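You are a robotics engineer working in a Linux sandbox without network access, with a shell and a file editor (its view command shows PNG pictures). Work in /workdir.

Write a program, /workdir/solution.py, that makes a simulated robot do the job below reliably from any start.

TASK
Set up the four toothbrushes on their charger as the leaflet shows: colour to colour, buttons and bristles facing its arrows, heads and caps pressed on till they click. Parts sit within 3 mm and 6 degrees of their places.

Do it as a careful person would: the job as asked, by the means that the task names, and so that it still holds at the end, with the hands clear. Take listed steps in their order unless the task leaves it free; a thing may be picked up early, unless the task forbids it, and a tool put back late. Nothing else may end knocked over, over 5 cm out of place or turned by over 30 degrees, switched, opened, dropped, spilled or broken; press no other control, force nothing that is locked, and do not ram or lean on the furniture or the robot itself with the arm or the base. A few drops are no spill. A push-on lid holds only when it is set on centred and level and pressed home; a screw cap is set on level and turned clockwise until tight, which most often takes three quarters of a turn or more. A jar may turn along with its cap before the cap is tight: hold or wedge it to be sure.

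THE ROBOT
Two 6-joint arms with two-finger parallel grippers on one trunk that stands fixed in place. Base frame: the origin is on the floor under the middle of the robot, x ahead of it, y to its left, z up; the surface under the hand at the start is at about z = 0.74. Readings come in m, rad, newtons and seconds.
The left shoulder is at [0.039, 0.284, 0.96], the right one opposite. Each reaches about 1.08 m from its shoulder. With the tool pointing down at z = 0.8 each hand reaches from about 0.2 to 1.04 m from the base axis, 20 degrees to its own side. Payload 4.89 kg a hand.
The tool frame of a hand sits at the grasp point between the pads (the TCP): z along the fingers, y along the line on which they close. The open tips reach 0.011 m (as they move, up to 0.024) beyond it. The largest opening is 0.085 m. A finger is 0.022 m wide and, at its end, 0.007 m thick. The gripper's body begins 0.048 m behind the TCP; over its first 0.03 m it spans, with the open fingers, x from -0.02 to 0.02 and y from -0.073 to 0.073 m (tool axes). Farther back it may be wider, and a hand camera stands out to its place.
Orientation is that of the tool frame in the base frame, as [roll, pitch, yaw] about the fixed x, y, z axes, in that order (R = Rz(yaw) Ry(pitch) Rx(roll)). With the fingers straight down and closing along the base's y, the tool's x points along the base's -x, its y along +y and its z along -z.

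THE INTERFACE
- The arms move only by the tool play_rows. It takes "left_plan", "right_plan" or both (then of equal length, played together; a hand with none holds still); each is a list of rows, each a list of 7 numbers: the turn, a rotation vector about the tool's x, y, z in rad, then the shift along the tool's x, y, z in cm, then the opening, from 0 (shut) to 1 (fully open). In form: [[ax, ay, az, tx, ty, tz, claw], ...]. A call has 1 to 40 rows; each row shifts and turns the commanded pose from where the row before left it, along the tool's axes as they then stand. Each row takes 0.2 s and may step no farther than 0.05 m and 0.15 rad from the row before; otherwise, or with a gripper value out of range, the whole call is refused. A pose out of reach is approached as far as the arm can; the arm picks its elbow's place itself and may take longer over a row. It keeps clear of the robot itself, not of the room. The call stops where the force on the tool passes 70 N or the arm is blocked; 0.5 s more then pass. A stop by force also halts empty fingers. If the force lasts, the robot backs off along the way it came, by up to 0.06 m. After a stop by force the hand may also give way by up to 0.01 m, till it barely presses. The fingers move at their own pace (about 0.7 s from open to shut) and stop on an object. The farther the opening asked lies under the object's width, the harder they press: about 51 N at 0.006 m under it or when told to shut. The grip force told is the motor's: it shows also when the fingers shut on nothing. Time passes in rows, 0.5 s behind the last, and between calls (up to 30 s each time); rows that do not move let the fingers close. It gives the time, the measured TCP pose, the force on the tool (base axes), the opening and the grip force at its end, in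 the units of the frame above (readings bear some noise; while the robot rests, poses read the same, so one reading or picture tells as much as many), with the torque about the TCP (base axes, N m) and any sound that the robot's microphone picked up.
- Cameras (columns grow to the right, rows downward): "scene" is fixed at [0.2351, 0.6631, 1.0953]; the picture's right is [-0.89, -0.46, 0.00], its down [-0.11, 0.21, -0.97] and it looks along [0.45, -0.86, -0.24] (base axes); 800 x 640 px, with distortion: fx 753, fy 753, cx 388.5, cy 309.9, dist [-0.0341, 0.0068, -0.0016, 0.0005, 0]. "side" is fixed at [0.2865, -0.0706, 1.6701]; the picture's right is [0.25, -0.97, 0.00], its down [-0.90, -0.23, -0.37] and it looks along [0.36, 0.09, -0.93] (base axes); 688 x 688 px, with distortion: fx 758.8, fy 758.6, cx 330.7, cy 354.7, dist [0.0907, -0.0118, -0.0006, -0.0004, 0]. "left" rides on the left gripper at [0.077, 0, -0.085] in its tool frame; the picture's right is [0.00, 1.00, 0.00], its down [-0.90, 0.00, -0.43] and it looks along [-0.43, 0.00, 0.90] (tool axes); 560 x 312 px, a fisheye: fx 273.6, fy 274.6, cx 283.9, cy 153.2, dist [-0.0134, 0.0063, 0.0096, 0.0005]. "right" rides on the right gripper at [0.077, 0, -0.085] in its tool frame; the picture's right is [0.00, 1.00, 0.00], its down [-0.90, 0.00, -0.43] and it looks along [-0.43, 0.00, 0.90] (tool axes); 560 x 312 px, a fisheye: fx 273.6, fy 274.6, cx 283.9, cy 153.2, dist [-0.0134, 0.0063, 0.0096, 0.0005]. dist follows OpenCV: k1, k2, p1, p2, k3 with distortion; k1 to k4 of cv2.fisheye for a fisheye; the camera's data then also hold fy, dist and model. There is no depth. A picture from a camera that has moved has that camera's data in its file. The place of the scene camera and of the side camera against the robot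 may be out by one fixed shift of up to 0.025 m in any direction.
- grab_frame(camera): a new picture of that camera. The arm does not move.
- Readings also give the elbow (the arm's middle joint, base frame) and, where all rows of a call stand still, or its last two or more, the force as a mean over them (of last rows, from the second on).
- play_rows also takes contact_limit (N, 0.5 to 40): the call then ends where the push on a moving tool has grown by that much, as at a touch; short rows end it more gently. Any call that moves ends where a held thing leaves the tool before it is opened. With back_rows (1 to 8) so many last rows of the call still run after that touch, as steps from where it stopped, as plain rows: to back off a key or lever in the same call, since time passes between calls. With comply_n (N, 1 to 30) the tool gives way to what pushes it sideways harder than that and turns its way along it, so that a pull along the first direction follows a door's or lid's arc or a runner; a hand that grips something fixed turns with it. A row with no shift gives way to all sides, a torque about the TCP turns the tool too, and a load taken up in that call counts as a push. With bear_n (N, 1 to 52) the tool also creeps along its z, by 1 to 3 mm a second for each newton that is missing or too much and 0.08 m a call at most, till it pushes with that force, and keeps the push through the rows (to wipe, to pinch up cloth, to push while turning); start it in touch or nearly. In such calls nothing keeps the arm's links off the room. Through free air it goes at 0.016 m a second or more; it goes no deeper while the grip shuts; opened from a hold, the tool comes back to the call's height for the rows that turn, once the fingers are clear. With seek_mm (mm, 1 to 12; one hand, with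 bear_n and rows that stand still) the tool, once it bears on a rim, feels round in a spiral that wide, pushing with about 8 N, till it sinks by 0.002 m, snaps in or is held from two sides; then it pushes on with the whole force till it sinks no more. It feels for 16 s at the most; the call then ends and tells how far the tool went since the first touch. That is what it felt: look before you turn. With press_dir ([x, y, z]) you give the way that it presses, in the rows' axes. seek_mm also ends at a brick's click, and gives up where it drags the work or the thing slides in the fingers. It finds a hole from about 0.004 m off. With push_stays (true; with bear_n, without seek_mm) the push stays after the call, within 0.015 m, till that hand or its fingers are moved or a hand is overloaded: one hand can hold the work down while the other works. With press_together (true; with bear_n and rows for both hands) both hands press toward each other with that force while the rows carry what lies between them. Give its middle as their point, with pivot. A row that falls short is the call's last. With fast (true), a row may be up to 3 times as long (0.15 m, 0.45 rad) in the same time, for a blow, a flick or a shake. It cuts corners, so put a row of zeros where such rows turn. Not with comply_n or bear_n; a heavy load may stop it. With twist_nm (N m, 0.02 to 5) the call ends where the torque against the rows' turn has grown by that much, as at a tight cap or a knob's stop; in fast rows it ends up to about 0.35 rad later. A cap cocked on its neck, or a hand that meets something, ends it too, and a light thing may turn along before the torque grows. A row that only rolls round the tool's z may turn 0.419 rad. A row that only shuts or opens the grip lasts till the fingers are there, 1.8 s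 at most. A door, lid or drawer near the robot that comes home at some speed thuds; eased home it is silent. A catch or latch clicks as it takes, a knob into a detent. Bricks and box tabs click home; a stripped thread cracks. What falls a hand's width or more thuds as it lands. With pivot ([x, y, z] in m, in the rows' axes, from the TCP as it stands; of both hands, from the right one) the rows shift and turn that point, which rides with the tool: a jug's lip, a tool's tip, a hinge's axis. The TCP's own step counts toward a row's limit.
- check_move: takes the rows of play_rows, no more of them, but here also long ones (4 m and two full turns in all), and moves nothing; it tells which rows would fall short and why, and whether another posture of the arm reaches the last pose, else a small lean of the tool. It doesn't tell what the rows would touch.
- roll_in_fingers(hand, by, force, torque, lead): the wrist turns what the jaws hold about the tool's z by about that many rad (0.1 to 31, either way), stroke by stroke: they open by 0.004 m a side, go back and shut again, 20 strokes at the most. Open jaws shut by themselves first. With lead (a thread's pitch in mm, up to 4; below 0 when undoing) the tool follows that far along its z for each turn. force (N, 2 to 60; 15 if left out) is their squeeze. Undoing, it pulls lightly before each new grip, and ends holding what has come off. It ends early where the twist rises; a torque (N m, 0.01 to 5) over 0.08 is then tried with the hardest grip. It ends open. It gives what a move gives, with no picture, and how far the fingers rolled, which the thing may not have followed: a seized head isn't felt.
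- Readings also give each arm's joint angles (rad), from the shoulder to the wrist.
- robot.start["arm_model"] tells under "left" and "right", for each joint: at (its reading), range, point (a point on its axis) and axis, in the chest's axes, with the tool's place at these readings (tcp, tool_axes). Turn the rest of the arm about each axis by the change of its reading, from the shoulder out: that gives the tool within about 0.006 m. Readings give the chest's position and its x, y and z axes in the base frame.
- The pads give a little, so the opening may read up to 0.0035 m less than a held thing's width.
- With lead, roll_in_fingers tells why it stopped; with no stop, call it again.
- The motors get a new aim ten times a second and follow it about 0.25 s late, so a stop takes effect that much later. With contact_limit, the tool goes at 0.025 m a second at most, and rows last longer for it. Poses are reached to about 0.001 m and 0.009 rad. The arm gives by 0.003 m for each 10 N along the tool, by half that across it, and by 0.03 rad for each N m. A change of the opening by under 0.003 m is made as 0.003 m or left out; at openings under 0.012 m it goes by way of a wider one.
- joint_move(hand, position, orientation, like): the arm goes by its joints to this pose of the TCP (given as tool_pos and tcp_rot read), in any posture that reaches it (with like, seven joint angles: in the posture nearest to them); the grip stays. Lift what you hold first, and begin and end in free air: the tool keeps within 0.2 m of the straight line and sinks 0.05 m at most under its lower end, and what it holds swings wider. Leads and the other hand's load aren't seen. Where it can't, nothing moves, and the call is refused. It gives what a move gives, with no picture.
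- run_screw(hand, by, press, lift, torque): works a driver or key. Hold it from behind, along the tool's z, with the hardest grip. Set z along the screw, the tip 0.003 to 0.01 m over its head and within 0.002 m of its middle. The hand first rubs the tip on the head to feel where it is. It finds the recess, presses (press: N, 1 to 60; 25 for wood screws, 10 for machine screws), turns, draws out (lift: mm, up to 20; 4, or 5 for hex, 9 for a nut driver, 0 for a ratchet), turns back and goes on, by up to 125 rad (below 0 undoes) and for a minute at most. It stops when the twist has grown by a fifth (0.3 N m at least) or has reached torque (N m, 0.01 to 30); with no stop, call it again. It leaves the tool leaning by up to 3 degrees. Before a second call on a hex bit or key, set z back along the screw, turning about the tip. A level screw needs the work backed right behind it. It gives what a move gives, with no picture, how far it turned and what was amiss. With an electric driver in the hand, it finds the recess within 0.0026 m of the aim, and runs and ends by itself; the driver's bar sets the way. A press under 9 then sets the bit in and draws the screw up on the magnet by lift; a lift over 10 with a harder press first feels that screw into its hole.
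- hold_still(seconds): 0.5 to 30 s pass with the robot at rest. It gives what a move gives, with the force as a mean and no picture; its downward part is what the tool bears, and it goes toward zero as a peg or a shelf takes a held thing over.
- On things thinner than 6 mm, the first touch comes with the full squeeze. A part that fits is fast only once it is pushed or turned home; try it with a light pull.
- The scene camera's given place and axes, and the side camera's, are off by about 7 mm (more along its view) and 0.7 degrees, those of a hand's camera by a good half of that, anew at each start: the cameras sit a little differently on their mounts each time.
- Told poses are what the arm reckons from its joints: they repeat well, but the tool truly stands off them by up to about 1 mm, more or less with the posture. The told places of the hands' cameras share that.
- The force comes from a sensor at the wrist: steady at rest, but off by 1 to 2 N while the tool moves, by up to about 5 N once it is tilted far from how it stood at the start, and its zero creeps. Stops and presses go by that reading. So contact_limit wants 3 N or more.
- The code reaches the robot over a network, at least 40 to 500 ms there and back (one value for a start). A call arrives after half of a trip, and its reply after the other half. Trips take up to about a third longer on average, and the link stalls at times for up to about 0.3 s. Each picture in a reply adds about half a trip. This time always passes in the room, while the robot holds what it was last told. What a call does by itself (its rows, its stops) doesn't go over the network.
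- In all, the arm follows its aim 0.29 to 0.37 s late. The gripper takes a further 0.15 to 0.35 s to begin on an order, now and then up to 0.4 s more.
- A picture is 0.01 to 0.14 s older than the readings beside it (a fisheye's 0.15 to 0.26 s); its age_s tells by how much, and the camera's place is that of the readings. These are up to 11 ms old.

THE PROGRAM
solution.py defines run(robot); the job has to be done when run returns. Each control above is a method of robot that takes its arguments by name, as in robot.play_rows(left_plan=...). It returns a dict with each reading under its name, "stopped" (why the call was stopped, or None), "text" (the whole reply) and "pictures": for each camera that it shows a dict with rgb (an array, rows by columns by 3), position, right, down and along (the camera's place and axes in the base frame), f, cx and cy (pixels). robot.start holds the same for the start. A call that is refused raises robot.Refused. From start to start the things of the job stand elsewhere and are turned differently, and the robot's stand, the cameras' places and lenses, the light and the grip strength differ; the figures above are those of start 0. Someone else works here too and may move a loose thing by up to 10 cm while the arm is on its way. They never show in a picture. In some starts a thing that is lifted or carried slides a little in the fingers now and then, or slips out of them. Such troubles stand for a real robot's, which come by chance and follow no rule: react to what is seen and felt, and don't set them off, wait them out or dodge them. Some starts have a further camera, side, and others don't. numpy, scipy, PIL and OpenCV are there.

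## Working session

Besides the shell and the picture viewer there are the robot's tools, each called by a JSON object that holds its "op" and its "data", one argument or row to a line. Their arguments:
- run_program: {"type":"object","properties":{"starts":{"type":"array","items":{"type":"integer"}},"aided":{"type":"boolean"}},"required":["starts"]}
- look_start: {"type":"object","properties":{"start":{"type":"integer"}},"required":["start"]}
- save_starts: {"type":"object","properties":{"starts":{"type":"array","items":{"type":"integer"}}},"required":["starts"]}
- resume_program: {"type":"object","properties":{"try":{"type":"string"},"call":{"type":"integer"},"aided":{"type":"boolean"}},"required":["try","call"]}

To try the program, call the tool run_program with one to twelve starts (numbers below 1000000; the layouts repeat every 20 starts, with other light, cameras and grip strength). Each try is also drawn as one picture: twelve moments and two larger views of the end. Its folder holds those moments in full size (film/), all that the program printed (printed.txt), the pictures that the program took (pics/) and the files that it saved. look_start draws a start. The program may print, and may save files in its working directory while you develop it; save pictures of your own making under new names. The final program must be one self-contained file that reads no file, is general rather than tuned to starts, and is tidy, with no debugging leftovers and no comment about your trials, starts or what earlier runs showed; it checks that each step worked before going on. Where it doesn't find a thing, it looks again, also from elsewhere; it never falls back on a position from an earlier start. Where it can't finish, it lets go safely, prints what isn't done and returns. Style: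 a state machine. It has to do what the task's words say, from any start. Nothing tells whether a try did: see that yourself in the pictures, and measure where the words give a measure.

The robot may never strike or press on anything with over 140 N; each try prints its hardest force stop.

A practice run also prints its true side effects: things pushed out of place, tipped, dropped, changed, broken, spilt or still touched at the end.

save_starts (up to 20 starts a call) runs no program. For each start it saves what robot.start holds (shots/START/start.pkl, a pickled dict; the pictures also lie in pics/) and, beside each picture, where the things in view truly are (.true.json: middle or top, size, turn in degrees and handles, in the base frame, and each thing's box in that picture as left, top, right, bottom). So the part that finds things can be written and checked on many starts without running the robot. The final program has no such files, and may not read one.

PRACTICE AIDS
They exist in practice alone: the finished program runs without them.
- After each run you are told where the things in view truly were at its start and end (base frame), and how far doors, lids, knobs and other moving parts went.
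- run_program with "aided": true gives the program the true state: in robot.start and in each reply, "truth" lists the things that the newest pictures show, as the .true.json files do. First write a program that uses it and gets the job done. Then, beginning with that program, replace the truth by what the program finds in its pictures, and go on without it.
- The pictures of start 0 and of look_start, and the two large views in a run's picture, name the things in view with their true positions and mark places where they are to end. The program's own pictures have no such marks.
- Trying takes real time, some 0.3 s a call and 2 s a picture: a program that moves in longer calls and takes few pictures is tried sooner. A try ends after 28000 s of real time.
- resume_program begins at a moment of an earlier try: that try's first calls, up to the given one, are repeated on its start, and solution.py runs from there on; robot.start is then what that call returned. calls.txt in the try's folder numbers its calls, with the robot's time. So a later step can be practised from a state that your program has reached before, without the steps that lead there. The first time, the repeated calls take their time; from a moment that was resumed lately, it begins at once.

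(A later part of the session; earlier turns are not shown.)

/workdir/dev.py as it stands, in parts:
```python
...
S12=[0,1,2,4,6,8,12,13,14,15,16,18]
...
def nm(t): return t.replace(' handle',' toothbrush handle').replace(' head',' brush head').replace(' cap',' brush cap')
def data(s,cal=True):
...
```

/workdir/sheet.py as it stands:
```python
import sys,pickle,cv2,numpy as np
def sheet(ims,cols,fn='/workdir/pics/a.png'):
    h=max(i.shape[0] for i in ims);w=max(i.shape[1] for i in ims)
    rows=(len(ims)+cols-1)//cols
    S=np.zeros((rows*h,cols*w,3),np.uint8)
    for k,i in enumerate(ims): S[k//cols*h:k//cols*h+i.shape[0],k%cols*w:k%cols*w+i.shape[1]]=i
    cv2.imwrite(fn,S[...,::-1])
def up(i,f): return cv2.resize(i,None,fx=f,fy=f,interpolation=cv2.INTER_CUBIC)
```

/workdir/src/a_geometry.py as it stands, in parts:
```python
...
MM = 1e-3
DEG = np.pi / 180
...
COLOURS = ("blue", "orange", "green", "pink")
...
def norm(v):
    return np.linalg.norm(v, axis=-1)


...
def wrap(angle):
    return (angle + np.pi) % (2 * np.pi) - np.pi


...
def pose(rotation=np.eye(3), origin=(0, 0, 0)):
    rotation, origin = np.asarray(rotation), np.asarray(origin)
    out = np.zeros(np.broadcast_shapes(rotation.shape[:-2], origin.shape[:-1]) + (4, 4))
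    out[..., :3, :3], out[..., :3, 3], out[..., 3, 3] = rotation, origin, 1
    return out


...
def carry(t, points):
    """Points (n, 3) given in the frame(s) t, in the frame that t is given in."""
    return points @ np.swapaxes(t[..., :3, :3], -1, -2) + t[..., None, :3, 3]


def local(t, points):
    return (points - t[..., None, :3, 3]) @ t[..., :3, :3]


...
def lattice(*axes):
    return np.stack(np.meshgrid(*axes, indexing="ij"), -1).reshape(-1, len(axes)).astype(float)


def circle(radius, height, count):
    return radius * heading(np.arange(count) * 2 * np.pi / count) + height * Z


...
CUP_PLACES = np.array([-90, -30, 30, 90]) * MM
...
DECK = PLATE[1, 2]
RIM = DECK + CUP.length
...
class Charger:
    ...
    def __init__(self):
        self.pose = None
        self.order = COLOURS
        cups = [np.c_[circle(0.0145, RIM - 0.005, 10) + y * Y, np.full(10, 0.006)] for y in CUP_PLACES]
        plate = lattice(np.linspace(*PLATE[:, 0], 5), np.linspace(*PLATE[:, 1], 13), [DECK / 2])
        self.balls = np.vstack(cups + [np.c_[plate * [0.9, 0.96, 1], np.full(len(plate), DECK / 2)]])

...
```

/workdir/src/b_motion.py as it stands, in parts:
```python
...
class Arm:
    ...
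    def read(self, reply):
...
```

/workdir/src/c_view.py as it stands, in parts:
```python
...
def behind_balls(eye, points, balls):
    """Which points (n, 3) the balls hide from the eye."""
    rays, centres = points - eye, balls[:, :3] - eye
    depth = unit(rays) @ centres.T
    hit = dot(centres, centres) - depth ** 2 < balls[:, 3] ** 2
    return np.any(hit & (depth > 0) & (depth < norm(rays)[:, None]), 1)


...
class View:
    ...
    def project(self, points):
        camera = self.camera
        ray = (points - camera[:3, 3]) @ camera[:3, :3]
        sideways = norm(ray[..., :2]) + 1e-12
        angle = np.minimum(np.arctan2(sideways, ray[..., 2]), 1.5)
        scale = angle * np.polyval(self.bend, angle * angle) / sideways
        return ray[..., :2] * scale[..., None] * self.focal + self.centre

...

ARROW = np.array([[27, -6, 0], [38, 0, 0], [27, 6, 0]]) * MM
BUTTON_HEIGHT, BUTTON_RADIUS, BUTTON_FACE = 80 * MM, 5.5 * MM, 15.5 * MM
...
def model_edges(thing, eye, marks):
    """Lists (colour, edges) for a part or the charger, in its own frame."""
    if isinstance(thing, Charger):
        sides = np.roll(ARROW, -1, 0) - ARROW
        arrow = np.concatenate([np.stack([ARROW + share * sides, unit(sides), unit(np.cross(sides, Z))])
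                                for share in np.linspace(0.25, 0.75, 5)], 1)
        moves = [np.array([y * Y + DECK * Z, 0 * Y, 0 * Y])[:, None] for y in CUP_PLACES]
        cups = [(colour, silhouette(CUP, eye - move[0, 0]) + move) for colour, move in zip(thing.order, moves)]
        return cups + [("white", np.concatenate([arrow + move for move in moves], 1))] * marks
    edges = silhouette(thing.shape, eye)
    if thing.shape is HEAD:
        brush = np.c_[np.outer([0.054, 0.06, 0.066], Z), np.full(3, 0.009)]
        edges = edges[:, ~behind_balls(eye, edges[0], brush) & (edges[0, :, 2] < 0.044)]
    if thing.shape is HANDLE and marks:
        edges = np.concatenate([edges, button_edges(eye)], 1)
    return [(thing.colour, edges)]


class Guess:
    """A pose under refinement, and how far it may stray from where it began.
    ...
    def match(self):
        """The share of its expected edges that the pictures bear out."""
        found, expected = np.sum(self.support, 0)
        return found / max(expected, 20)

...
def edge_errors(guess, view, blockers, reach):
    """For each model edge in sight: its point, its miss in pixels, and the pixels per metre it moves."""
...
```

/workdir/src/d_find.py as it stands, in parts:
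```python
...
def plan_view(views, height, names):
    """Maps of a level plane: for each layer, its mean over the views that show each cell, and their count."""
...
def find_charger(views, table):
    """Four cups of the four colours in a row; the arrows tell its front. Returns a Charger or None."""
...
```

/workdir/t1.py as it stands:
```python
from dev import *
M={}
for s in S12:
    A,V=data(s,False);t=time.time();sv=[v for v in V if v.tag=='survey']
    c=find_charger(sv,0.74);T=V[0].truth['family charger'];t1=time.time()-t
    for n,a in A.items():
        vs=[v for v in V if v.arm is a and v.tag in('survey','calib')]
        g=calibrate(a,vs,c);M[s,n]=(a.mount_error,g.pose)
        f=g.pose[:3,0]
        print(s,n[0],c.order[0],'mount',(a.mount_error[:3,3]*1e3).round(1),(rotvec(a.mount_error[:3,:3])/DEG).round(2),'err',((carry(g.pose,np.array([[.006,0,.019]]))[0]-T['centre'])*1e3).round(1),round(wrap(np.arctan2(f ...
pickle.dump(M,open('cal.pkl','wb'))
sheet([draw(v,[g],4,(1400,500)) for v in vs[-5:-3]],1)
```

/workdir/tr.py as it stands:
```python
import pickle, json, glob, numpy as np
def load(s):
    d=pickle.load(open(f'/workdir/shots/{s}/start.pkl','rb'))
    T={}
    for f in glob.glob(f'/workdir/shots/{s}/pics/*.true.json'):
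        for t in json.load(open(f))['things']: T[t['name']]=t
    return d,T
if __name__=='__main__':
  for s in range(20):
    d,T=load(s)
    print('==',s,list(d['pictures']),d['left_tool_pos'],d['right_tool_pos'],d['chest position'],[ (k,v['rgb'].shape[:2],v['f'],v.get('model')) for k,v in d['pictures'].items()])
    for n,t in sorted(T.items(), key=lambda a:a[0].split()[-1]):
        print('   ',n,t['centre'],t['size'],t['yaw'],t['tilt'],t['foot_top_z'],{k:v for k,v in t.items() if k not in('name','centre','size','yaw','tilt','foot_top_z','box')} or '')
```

View /workdir/pics/a.png

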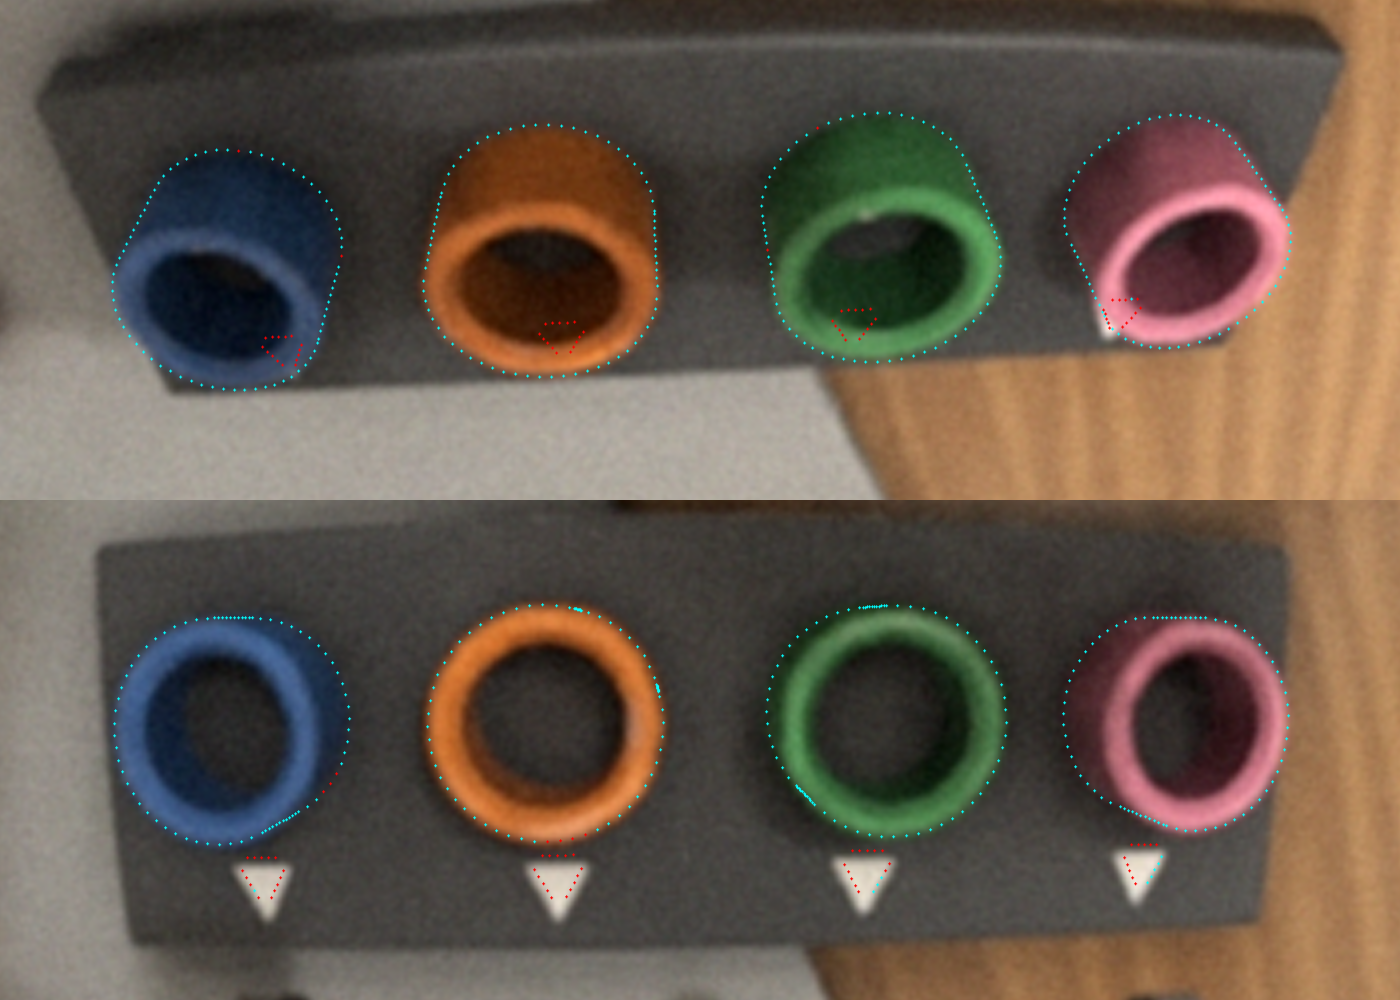

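View /workdir/start0/pics/000_scene.png

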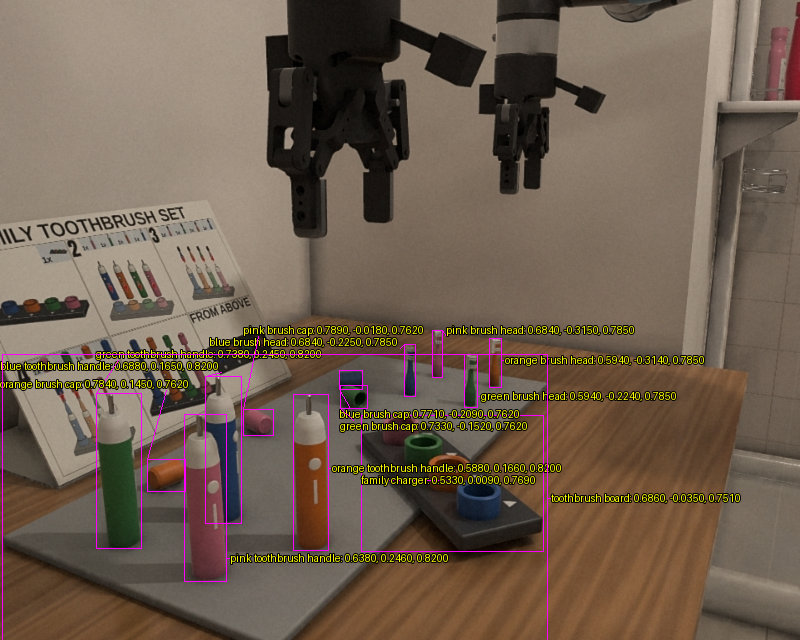

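```bash
cd /workdir && cat > t2.py <<'E'
from dev import *
import dev
ims=[];acc=[]
for s in [0,1,4,12,14,15,16]:
    A,V=data(s,False);sv=[v for v in V if v.tag=='survey']
    c=find_charger(sv,0.74)
    for n,a in A.items():
        vs=[v for v in V if v.arm is a and v.tag in('survey','calib')]
        g=Guess(c,c.pose)
        fit([g], vs, reaches=(14, 14, 10, 8, 6, 4, 3, 2, 2, 2), loose=vs,camera_stray=(0.004,) * 3 + (0.01,) * 3)
        print(s,n,(g.pose[2,:2]/DEG).round(2),g.pose[2,3].round(4),g.match.round(2))
        v=[v for v in vs if v.tag=='calib'][1]
        for y in CUP_PLACES:
            P=lattice(np.arange(-40,55,.1)*MM,y+np.arange(-30,30,.1)*MM,[DECK])
            acc.append(v.at('rgb',carry(g.pose,P)).reshape(950,600,3))
        R=[]
        for v in vs:
            if v.tag!='calib':continue
            p,m,r=edge_errors(g,v,np.empty((0,4)),2);l=local(g.pose,p);R.append(np.c_[l[:,2],m/norm(r)*1e3])
        R=np.vstack(R)
        print('   foot %.2f side %.2f rim %.2f'%tuple(np.nanmedian(R[k,1]) for k in(R[:,0]<DECK+1e-4,(R[:,0]>DECK+1e-4)&(R[:,0]<RIM-1e-4),R[:,0]>RIM-1e-4)))
im=np.mean(acc,0);w=im.min(-1);m=w[600:860]>(np.median(w[650:850])+w[600:860].max())/2
i,j=np.nonzero(m);print((i.min()+600)/10-40,(i.max()+600)/10-40,j.min()/10-30,j.max()/10-30)
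for r in range(i.min(),i.max(),10): print((r+600)/10-40,m[r].sum()/20)
sheet([np.clip(im,0,255).astype(np.uint8)],1)
E
python t2.py
```

```text
0 left [ 0.05 -0.11] 0.7497 0.98
   foot -0.41 side -0.13 rim -0.15
0 right [0.33 0.05] 0.7498 0.97
   foot -0.34 side -0.06 rim -0.15
1 left [-0.75  0.04] 0.7496 0.99
   foot -0.29 side -0.01 rim -0.05
1 right [-0.04  0.05] 0.7496 0.99
   foot -0.33 side -0.08 rim -0.17
4 left [-0.62  0.05] 0.75 0.96
   foot -0.36 side -0.02 rim -0.07
4 right [0.08 0.09] 0.7499 0.99
   foot -0.23 side 0.02 rim -0.12
12 left [0.57 0.05] 0.7496 0.99
   foot -0.33 side -0.03 rim -0.09
12 right [ 0.43 -0.03] 0.7495 0.99
   foot -0.27 side -0.06 rim -0.14
14 left [-0.34  0.14] 0.7495 0.96
   foot -0.38 side -0.08 rim -0.14
14 right [-0.47  0.12] 0.7497 0.98
   foot -0.25 side 0.04 rim -0.06
15 left [ 0.74 -0.  ] 0.7498 0.96
   foot -0.34 side -0.11 rim -0.09
15 right [0.69 0.12] 0.7502 0.97
   foot -0.31 side -0.07 rim -0.13
16 left [ 0.36 -0.04] 0.7497 0.99
   foot -0.32 side -0.09 rim -0.11
16 right [0.1  0.01] 0.7502 0.99
   foot -0.34 side -0.06 rim -0.14
30.099999999999994 40.5 -5.300000000000001 5.399999999999999
30.099999999999994 4.55
31.099999999999994 5.4
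32.099999999999994 5.0
33.099999999999994 4.55
34.099999999999994 4.05
35.099999999999994 3.55
36.099999999999994 3.05
37.099999999999994 2.45
38.099999999999994 1.95
39.099999999999994 1.45
40.099999999999994 0.8
```

View /workdir/pics/a.png

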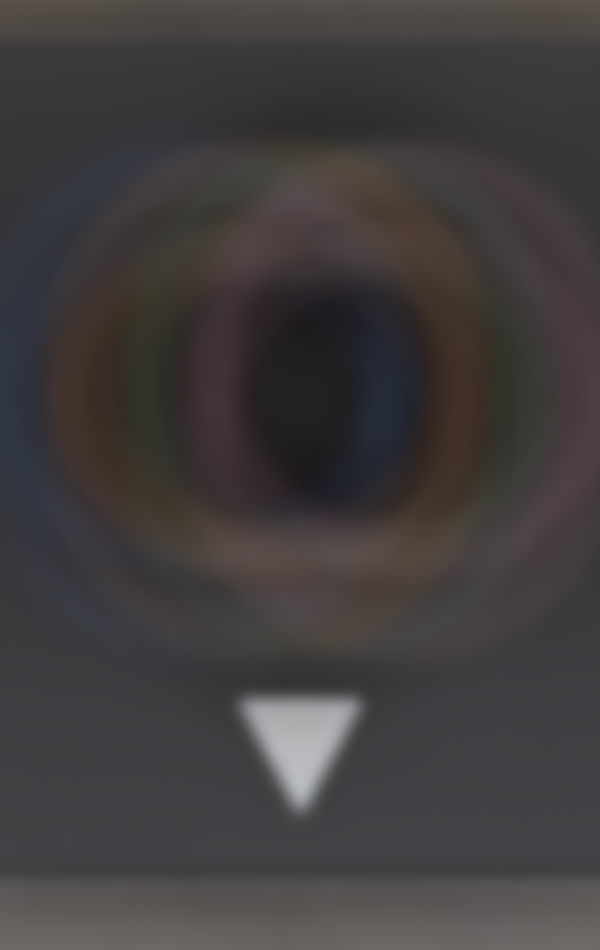

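```bash
cd /workdir && python - <<'E'
s=open('src/c_view.py').read()
s=s.replace("[[27, -6, 0], [38, 0, 0], [27, 6, 0]]","[[29.8, -6.2, 0], [41.6, 0, 0], [29.8, 6.2, 0]]")
s=s.replace("""        return cups + [("white", np.concatenate([arrow + move for move in moves], 1))] * marks
""","""        arrows = np.concatenate([arrow + move for move in moves], 1)
        return cups + [("white", arrows[:, ~behind_balls(eye, arrows[0], thing.rims)])] * marks
""")
open('src/c_view.py','w').write(s)
s=open('src/a_geometry.py').read()
s=s.replace("""        cups = [np.c_[circle(0.0145, RIM - 0.005, 10) + y * Y, np.full(10, 0.006)] for y in CUP_PLACES]
""","""        self.rims = np.vstack([np.c_[circle(0.0145, RIM - 0.005, 10) + y * Y, np.full(10, 0.006)]
                               for y in CUP_PLACES])
""").replace("np.vstack(cups + [np.c_[plate * [0.9, 0.96, 1], np.full(len(plate), DECK / 2)]])","np.vstack([self.rims, np.c_[plate * [0.9, 0.96, 1], np.full(len(plate), DECK / 2)]])")
open('src/a_geometry.py','w').write(s)
E
python t1.py | cut -c1-150; cat > t3.py <<'E'
from dev import *
from tr import load
for s in range(20):
    d,T=load(s);b=T['toothbrush board'];l=T['toothbrush leaflet']
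    print(s,b['centre'][:2],b['yaw'],'leaf',(np.array(l['centre'])-b['centre']-[.0965,0,0])[:2].round(3),l['yaw'],[tuple(((np.array(T[c+' brush cap']['centre'])-b['centre'])[:2]*100).round().astype(int).tolist()) for c in COLOURS if c+' brush cap' in T])
ims=[]
for s in S12:
    A,V=data(s);sv=[v for v in V if v.tag in('survey','calib')]
    ch,c=plan_view(sv,0.745,['wood'])
    ims.append((np.dstack([ch['wood'],ch['wood'],c<0.5])*255).astype(np.uint8)[::-1,::-1])
sheet(ims,3)
E
python t3.py
```

```text
0 l blue mount [1.2 6.7 1.4] [ 0.1   0.13 -0.74] err [-0.  -0.4 -0.1] -0.4 tilt 0.4 0 m 0.98 0.91 1.1 1.8
0 r blue mount [ 3.1  2.1 12.6] [ 0.16 -0.04  0.17] err [ 0.5 -0.4  0. ] -0.4 tilt 0.6 0 m 0.97 0.88 1.1 2.3
1 l blue mount [1.5 4.1 0. ] [ 0.2  -0.34  0.04] err [ 0.3  0.3 -0.5] 0.5 tilt 0.1 0 m 0.98 0.91 1.0 1.5
1 r blue mount [2.7 0.1 3.5] [-0.19 -0.16 -0.54] err [ 0.3  0.7 -0.2] 0.4 tilt 0.6 0 m 0.98 0.96 1.0 2.1
2 l blue mount [2.6 0.4 0.5] [-0.11 -0.09 -0.22] err [ 0.1  0.1 -0.4] 0.3 tilt 5.2 5 m 0.98 0.93 1.0 1.6
2 r blue mount [-2.4  2.6 -2.6] [-0.21  0.53 -0.26] err [ 0.1  0.  -0.2] 0.2 tilt 5.3 5 m 0.97 0.9 1.0 2.2
4 l blue mount [-2.6  6.9  4.2] [-0.26  0.53  0.02] err [-0.6 -0.5  0.1] -0.1 tilt 0.3 0 m 0.96 0.91 0.9 1.5
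4 r blue mount [ 2.2  3.5 -7.8] [-0.21 -0.21 -0.31] err [ 0.3 -0.6 -0. ] -0.1 tilt 0.5 0 m 0.98 0.96 0.9 2.1
6 l blue mount [-2.3  0.2  6.5] [-0.27  0.14 -0.21] err [ 1.   0.3 -0.6] 0.4 tilt 5.0 5 m 0.98 0.95 0.9 1.5
6 r blue mount [0.7 2.3 1.2] [ 0.22  0.17 -0.49] err [ 0.7  0.7 -0.7] 0.5 tilt 5.0 5 m 0.96 0.91 0.9 2.1
8 l blue mount [-3.   4.9  0.1] [ 0.31  0.43 -0.29] err [ 0.  -0.3 -0.7] 0.2 tilt 4.1 4 m 0.97 0.9 0.9 1.5
8 r blue mount [-0.1  4.  -3.5] [-0.21 -0.19 -0.35] err [-0.1 -0.4 -0.9] 0.2 tilt 3.8 4 m 0.98 0.89 0.9 2.1
12 l blue mount [-3.1  2.5  3. ] [ 0.16  0.28 -0.27] err [-0.   0.2 -0.2] 0.4 tilt 0.8 0 m 1.0 0.98 0.9 1.4
12 r blue mount [-3.2  0.2 -3.7] [-0.51  0.21 -0.24] err [ 0.   0.1 -0.4] 0.5 tilt 0.6 0 m 0.99 0.97 0.9 2.0
13 l blue mount [ 1.9 -3.6  1.6] [-0.31  0.23 -0.08] err [-0.3  0.3 -0.4] -0.2 tilt 4.3 5 m 0.98 0.92 0.9 1.5
13 r blue mount [-2.   3.8 -3.7] [-0.03  0.19  0.  ] err [-0.3  0.2 -0.6] -0.2 tilt 4.3 5 m 0.98 0.93 0.9 2.1
14 l blue mount [ 1.6 -1.1 -6.2] [-0.16  0.53  0.06] err [-0.1  0.9 -0.4] 0.1 tilt 0.4 0 m 0.97 0.82 0.9 1.5
14 r blue mount [-3.2  1.3 -3.2] [-0.08  0.1  -0.03] err [ 0.3  0.2 -0.3] 0.0 tilt 0.3 0 m 0.98 0.9 0.9 2.1
15 l blue mount [-3.3  3.1 -0.2] [0.04 0.25 0.26] err [-0.6 -0.   0. ] 0.2 tilt 0.6 0 m 0.96 0.85 1.0 1.6
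15 r blue mount [ 0.8  1.  -2.8] [-0.05  0.05 -0.22] err [-0.6  0.2  0.3] 0.2 tilt 0.6 0 m 0.97 0.9 1.0 2.1
16 l blue mount [-2.1  1.6  0.4] [-0.11  0.25  0.21] err [ 0.4  0.4 -0.2] 0.2 tilt 0.6 0 m 0.99 0.96 0.9 1.5
16 r blue mount [2.8 3.9 7.4] [ 0.02  0.06 -0.05] err [0.2 0.7 0.3] 0.2 tilt 0.5 0 m 0.99 0.98 0.9 2.1
18 l blue mount [0.2 2.8 8. ] [-0.11  0.02 -0.16] err [ 0.1  0.6 -0.1] 0.0 tilt 4.6 4 m 0.98 0.9 0.9 1.5
18 r blue mount [-0.2  2.6  7.3] [-0.03 -0.13 -0.13] err [-0.   0.1 -0.5] -0.1 tilt 4.5 4 m 0.98 0.94 0.9 2.1Traceback (most recent call last):
  File "/workdir/t3.py", line 4, in <module>
    d,T=load(s);b=T['toothbrush board'];l=T['toothbrush leaflet']
                                          ~^^^^^^^^^^^^^^^^^^^^^^
KeyError: 'toothbrush leaflet'
```

View /workdir/pics/a.png

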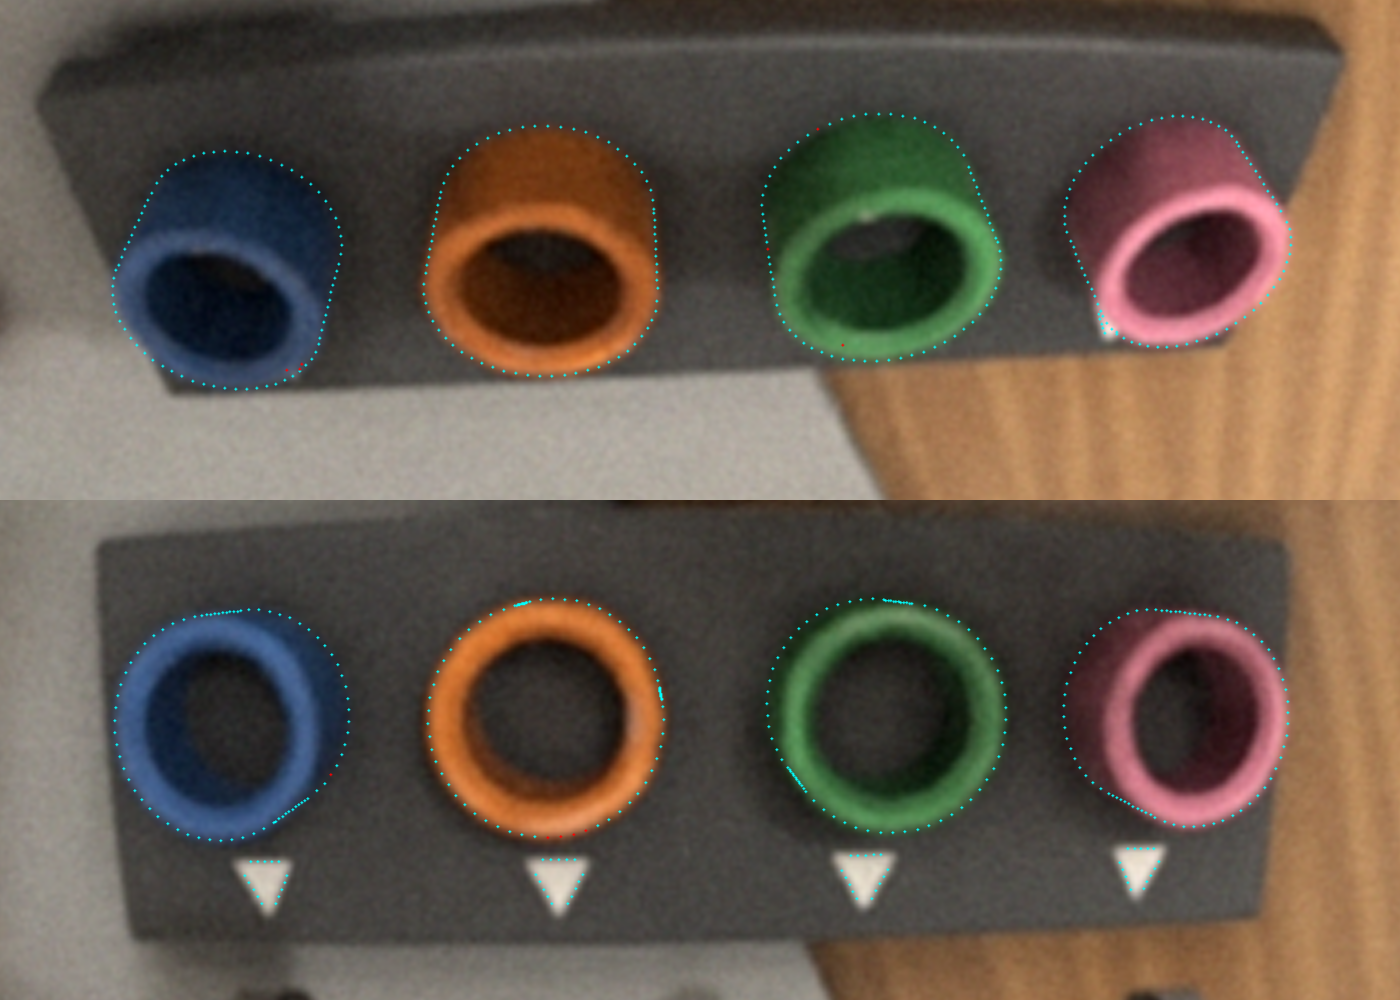

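```bash
cd /workdir && sed -i "s/l=T\['toothbrush leaflet'\]/l=T.get('toothbrush leaflet',b)/" t3.py && python t3.py
```

```text
0 [0.686, -0.035] -90.0 leaf [-0.096  0.   ] -90.0 [(8, -17), (10, 18), (5, -12), (10, 2)]
1 [0.733, -0.161] -91.0 leaf [-0.096  0.   ] -91.0 [(9, 18), (9, -2), (6, -21), (15, -17)]Traceback (most recent call last):
  File "/workdir/t3.py", line 4, in <module>
    d,T=load(s);b=T['toothbrush board'];l=T.get('toothbrush leaflet',b)
                  ~^^^^^^^^^^^^^^^^^^^^
KeyError: 'toothbrush board'
```

View /workdir/pics/a.png

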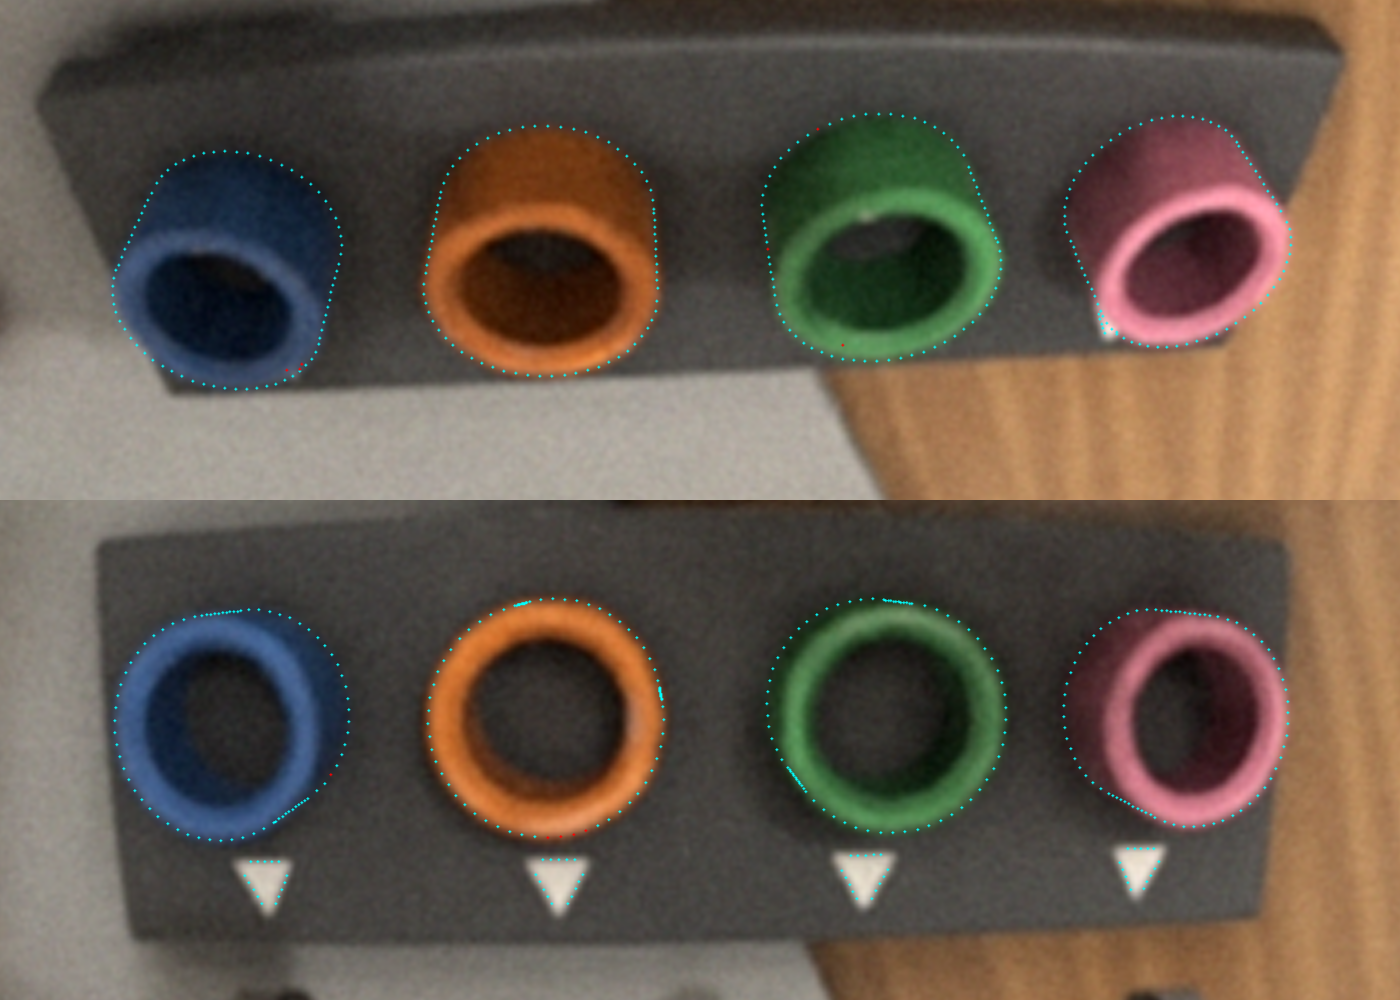

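```bash
cd /workdir && sed -i "s/b=T\['toothbrush board'\]/b=dict(centre=(np.array(T['blue toothbrush handle']['centre'])-[0,.2,0]).round(3),yaw=0)/" t3.py && python t3.py
```

```text
0 [ 0.688 -0.035] 0 leaf [-0.096  0.   ] 0 [(8, -17), (10, 18), (5, -12), (10, 2)]
1 [ 0.737 -0.161] 0 leaf [-0.096  0.   ] 0 [(9, 18), (9, -2), (6, -21), (15, -17)]
2 [0.786 0.058] 0 leaf [-0.096  0.   ] 0 [(10, -9), (9, 21), (3, -3), (2, -11)]
3 [ 0.638 -0.047] 0 leaf [-0.096  0.   ] 0 [(12, 4), (14, -4), (1, 3), (4, -23)]
4 [ 0.689 -0.121] 0 leaf [-0.096  0.   ] 0 [(10, 12), (4, -16), (18, -13), (14, -1)]
5 [ 0.636 -0.127] 0 leaf [-0.096  0.   ] 0 [(3, 6), (4, -20), (14, 18), (0, -5)]
6 [0.64 0.05] 0 leaf [ 0.191 -0.036] -90.0 [(8, -13), (1, -12), (18, -8), (14, 16)]
7 [ 0.735 -0.1  ] 0 leaf [-0.096  0.   ] 0 [(11, -5), (2, -1), (12, 9), (7, -18)]
8 [ 0.683 -0.048] 0 leaf [0.197 0.05 ] -87.0 [(11, -3), (3, -4), (10, 12), (6, -11)]
9 [0.632 0.031] 0 leaf [ 0.193 -0.035] -88.0 [(10, -7), (13, 14), (8, -19), (5, 12)]
10 [0.638 0.014] 0 leaf [ 0.191 -0.014] -90.0 [(15, 22), (5, 17), (8, -2), (4, -21)]
11 [ 0.781 -0.116] 0 leaf [-0.096  0.   ] 0 [(14, 12), (11, -8), (8, -18), (4, -1)]
12 [ 0.74 -0.1 ] 0 leaf [-0.096  0.   ] 0 [(1, 7), (15, 1), (8, 16), (7, 22)]
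13 [0.79 0.  ] 0 leaf [-0.096  0.   ] 0 [(5, -23), (14, -15), (11, 20), (14, 8)]
14 [0.641 0.021] 0 leaf [-0.096  0.   ] 0 [(9, -15), (3, -15), (8, -1), (17, -2)]
15 [ 0.689 -0.038] 0 leaf [ 0.184 -0.042] -91.0 [(3, 1), (2, -20), (14, 21), (17, 8)]
16 [ 0.788 -0.085] 0 leaf [-0.096  0.   ] 0 [(13, -2), (5, 19), (18, 3), (1, -3)]
17 [0.683 0.014] 0 leaf [-0.096  0.   ] 0 [(10, 17), (7, -20), (3, 8), (14, 5)]
18 [ 0.685 -0.033] 0 leaf [-0.096  0.   ] 0 [(12, -5), (5, -4), (11, -12), (6, 19)]
19 [ 0.684 -0.112] 0 leaf [-0.096  0.   ] 0 [(8, 18), (12, -8), (6, -4), (11, -15)]
```

View /workdir/pics/a.png

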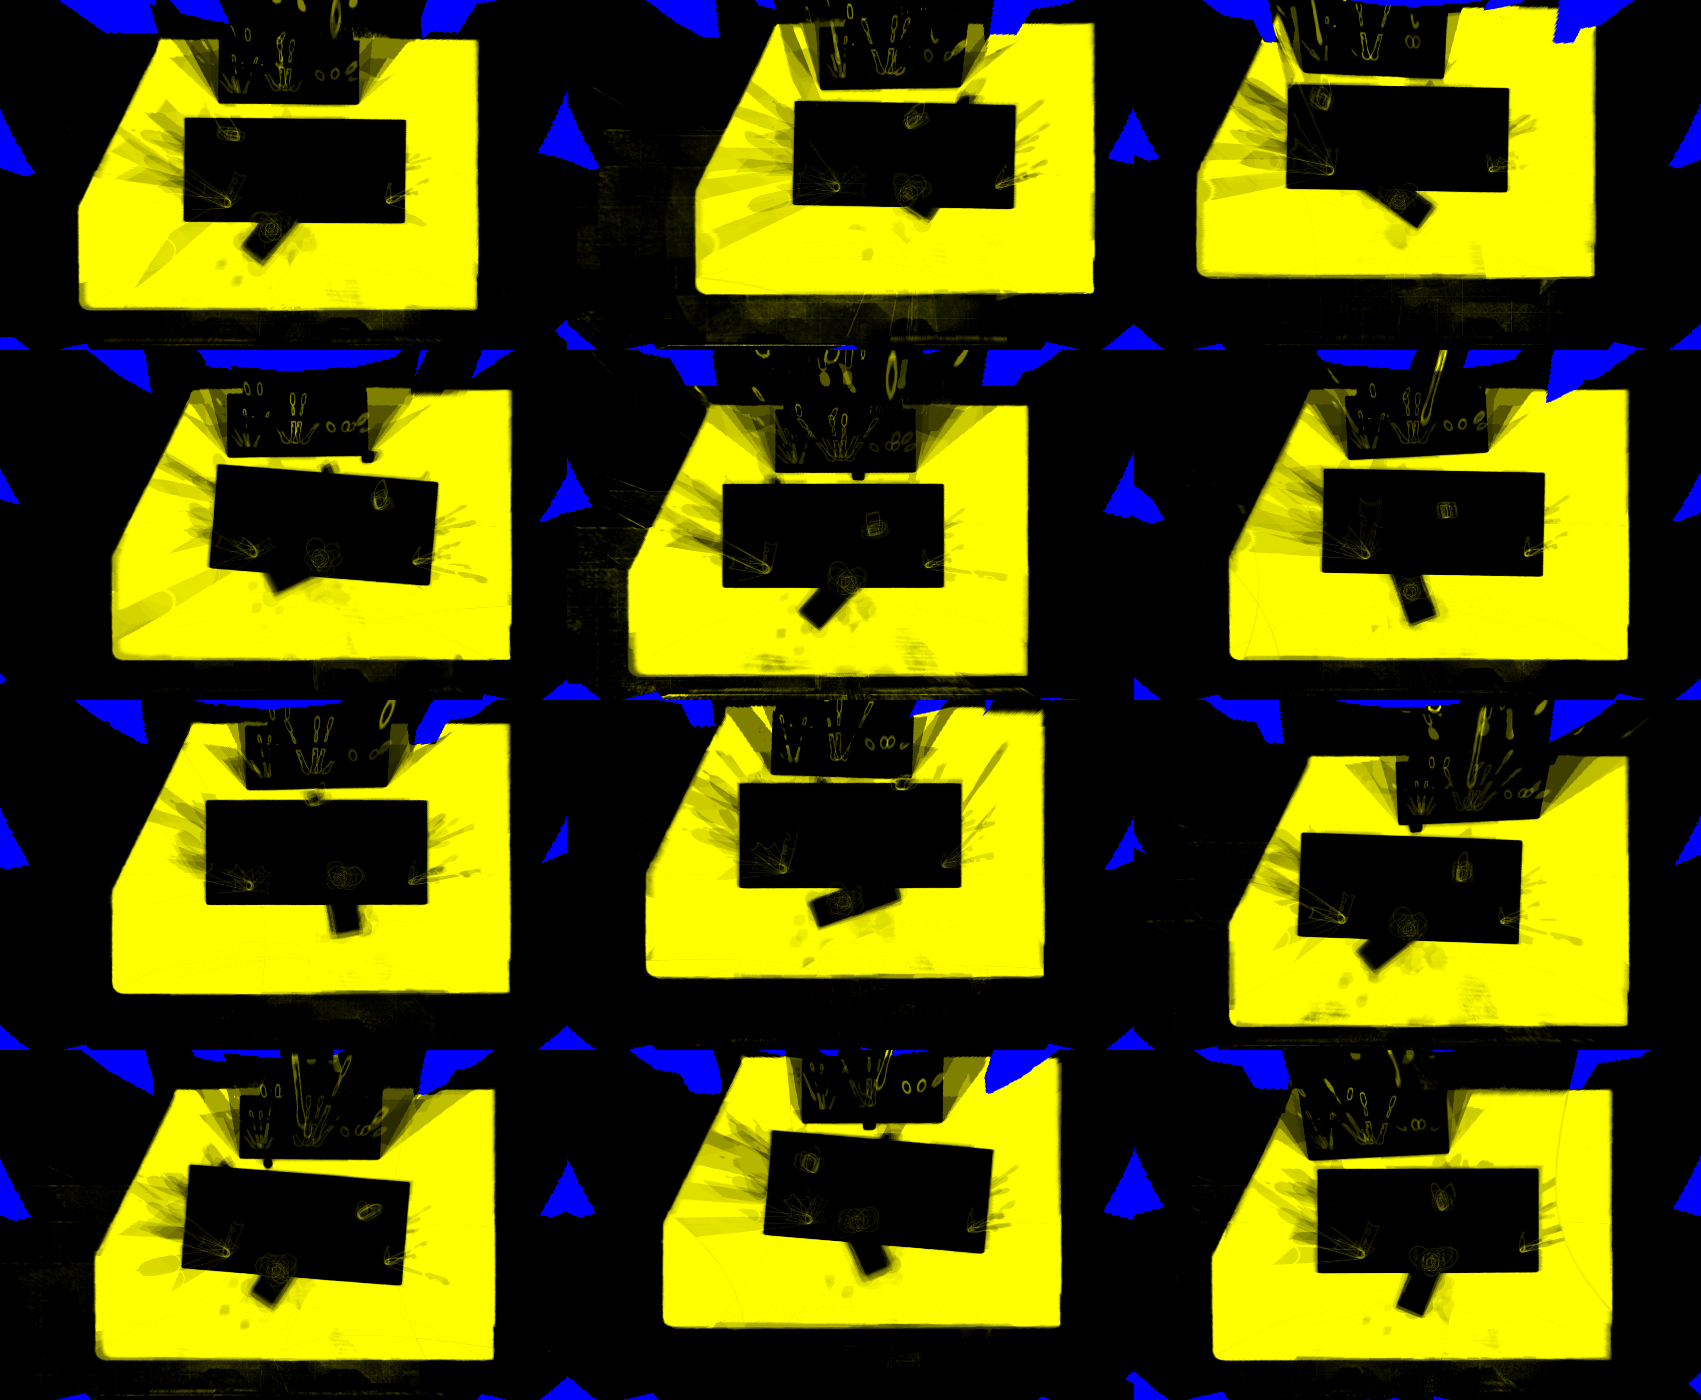

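```bash
cd /workdir && cat > t4.py <<'E'
from dev import *
ims=[]
for s in [0,2,6,13]:
    A,V=data(s)
    for v in V:
        if v.tag.endswith('head'):
            t=v.truth[nm(v.tag)];c=np.array(t['centre']);p=v.project(c+[0,0,.005])
            im=up(cv2.getRectSubPix(v.raw,(50,100),tuple(map(float,p))),4)
            e=v.eye-c;az=wrap(np.arctan2(e[1],e[0])-(t['yaw']-90)*DEG)/DEG
            cv2.putText(im,'%d'%az,(2,20),0,.7,(255,255,0),2);ims.append(im)
sheet(ims,8)
E
python t4.py
```

```text
(no output)
```

View /workdir/pics/a.png

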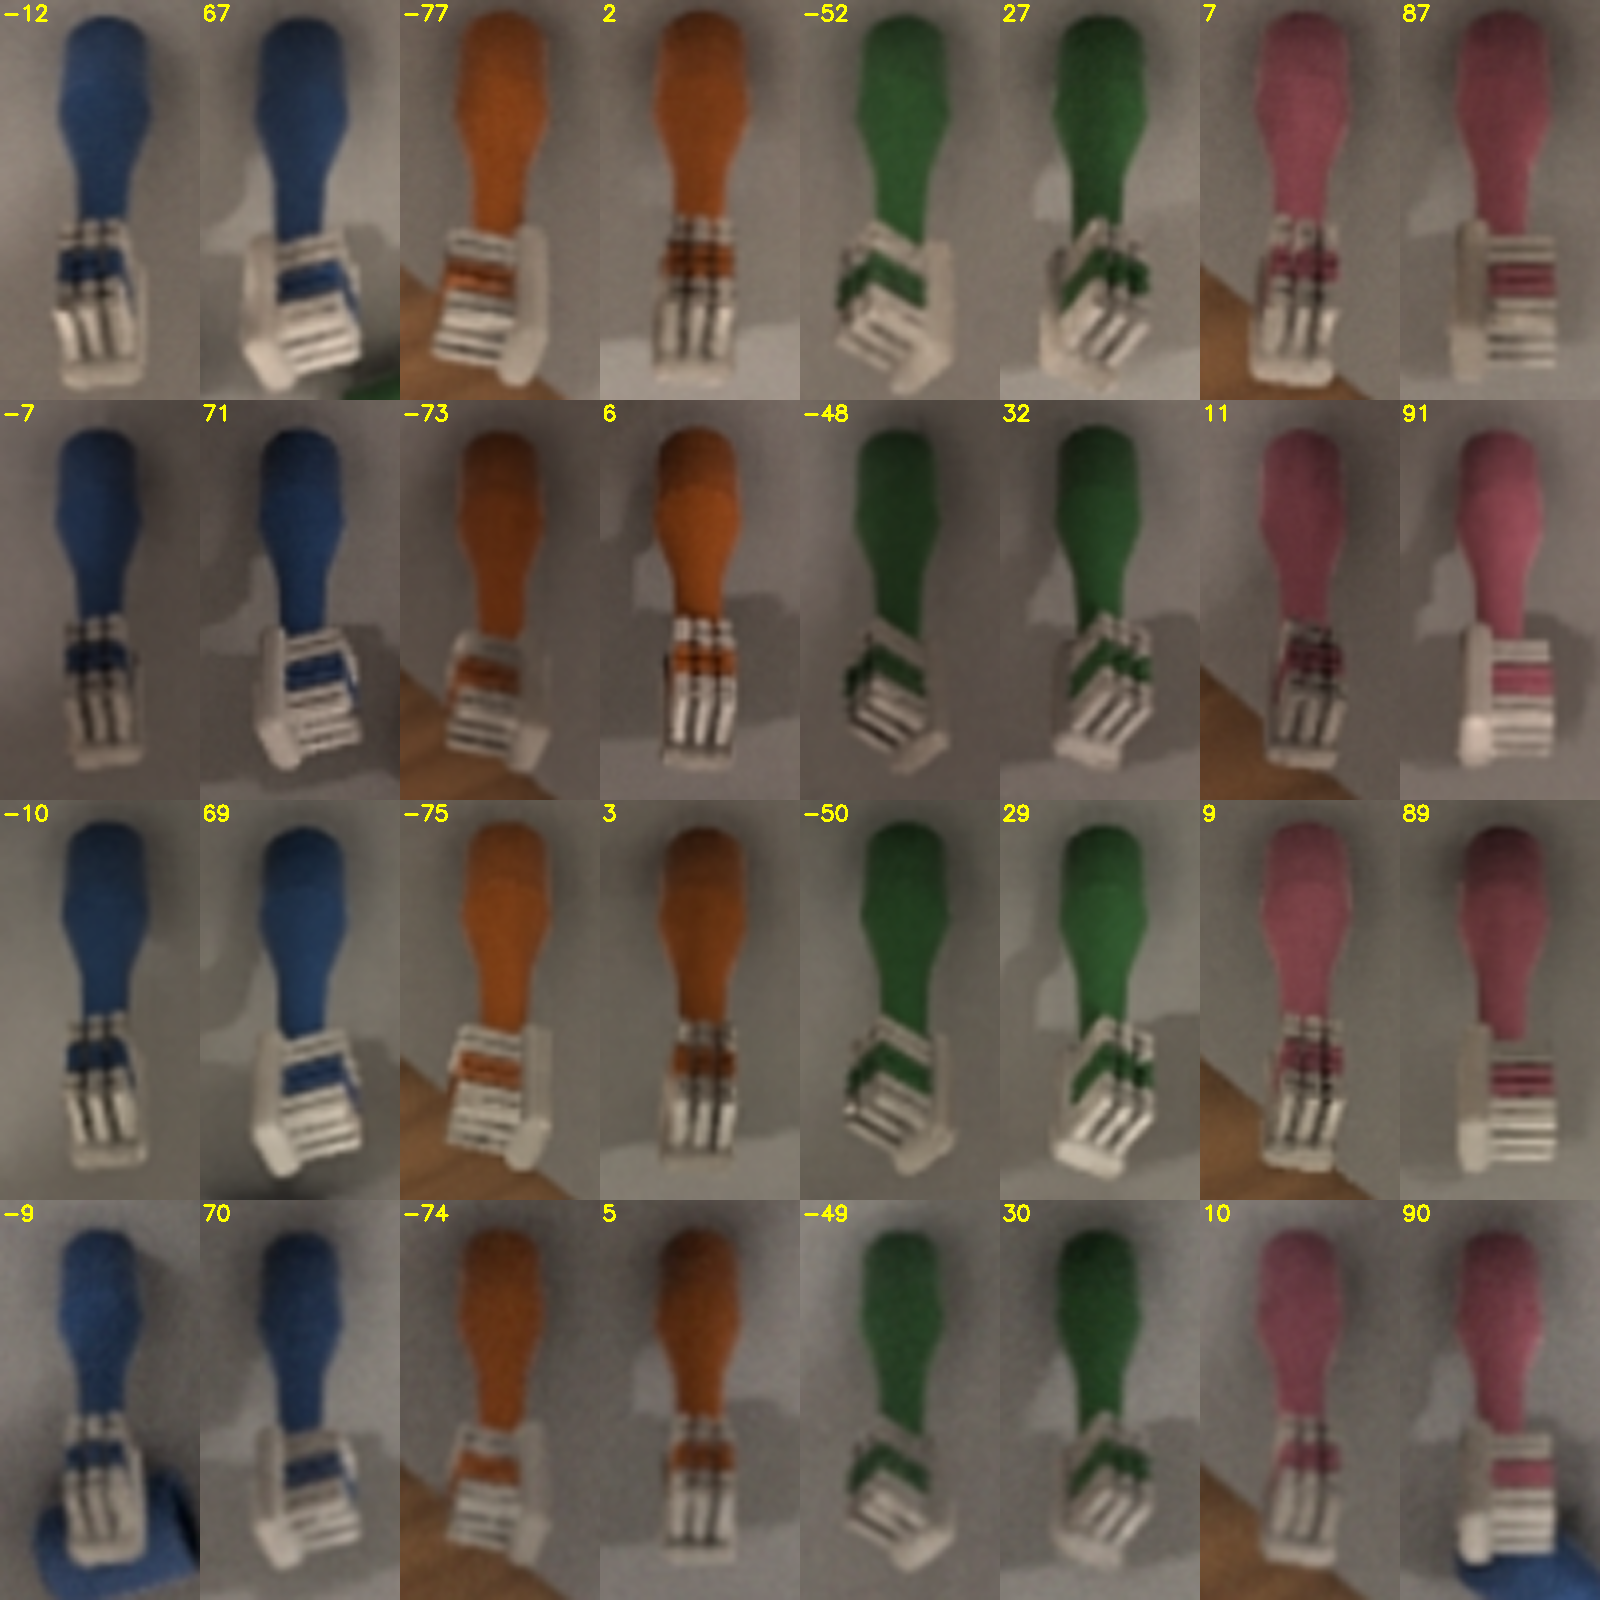

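```bash
cd /workdir && cat > t4.py <<'E'
from dev import *
ims=[]
for s in S12:
    A,V=data(s)
    for v in V:
        if v.tag.endswith('cap'):
            t=v.truth[nm(v.tag)];c=np.array(t['centre']);p=v.project(c)
            im=up(cv2.getRectSubPix(v.raw,(80,80),tuple(map(float,p))),2)
            cv2.putText(im,'%d'%s,(2,20),0,.6,(255,255,0),1);ims.append(im)
sheet(ims,12)
E
python t4.py
```

```text
(no output)
```

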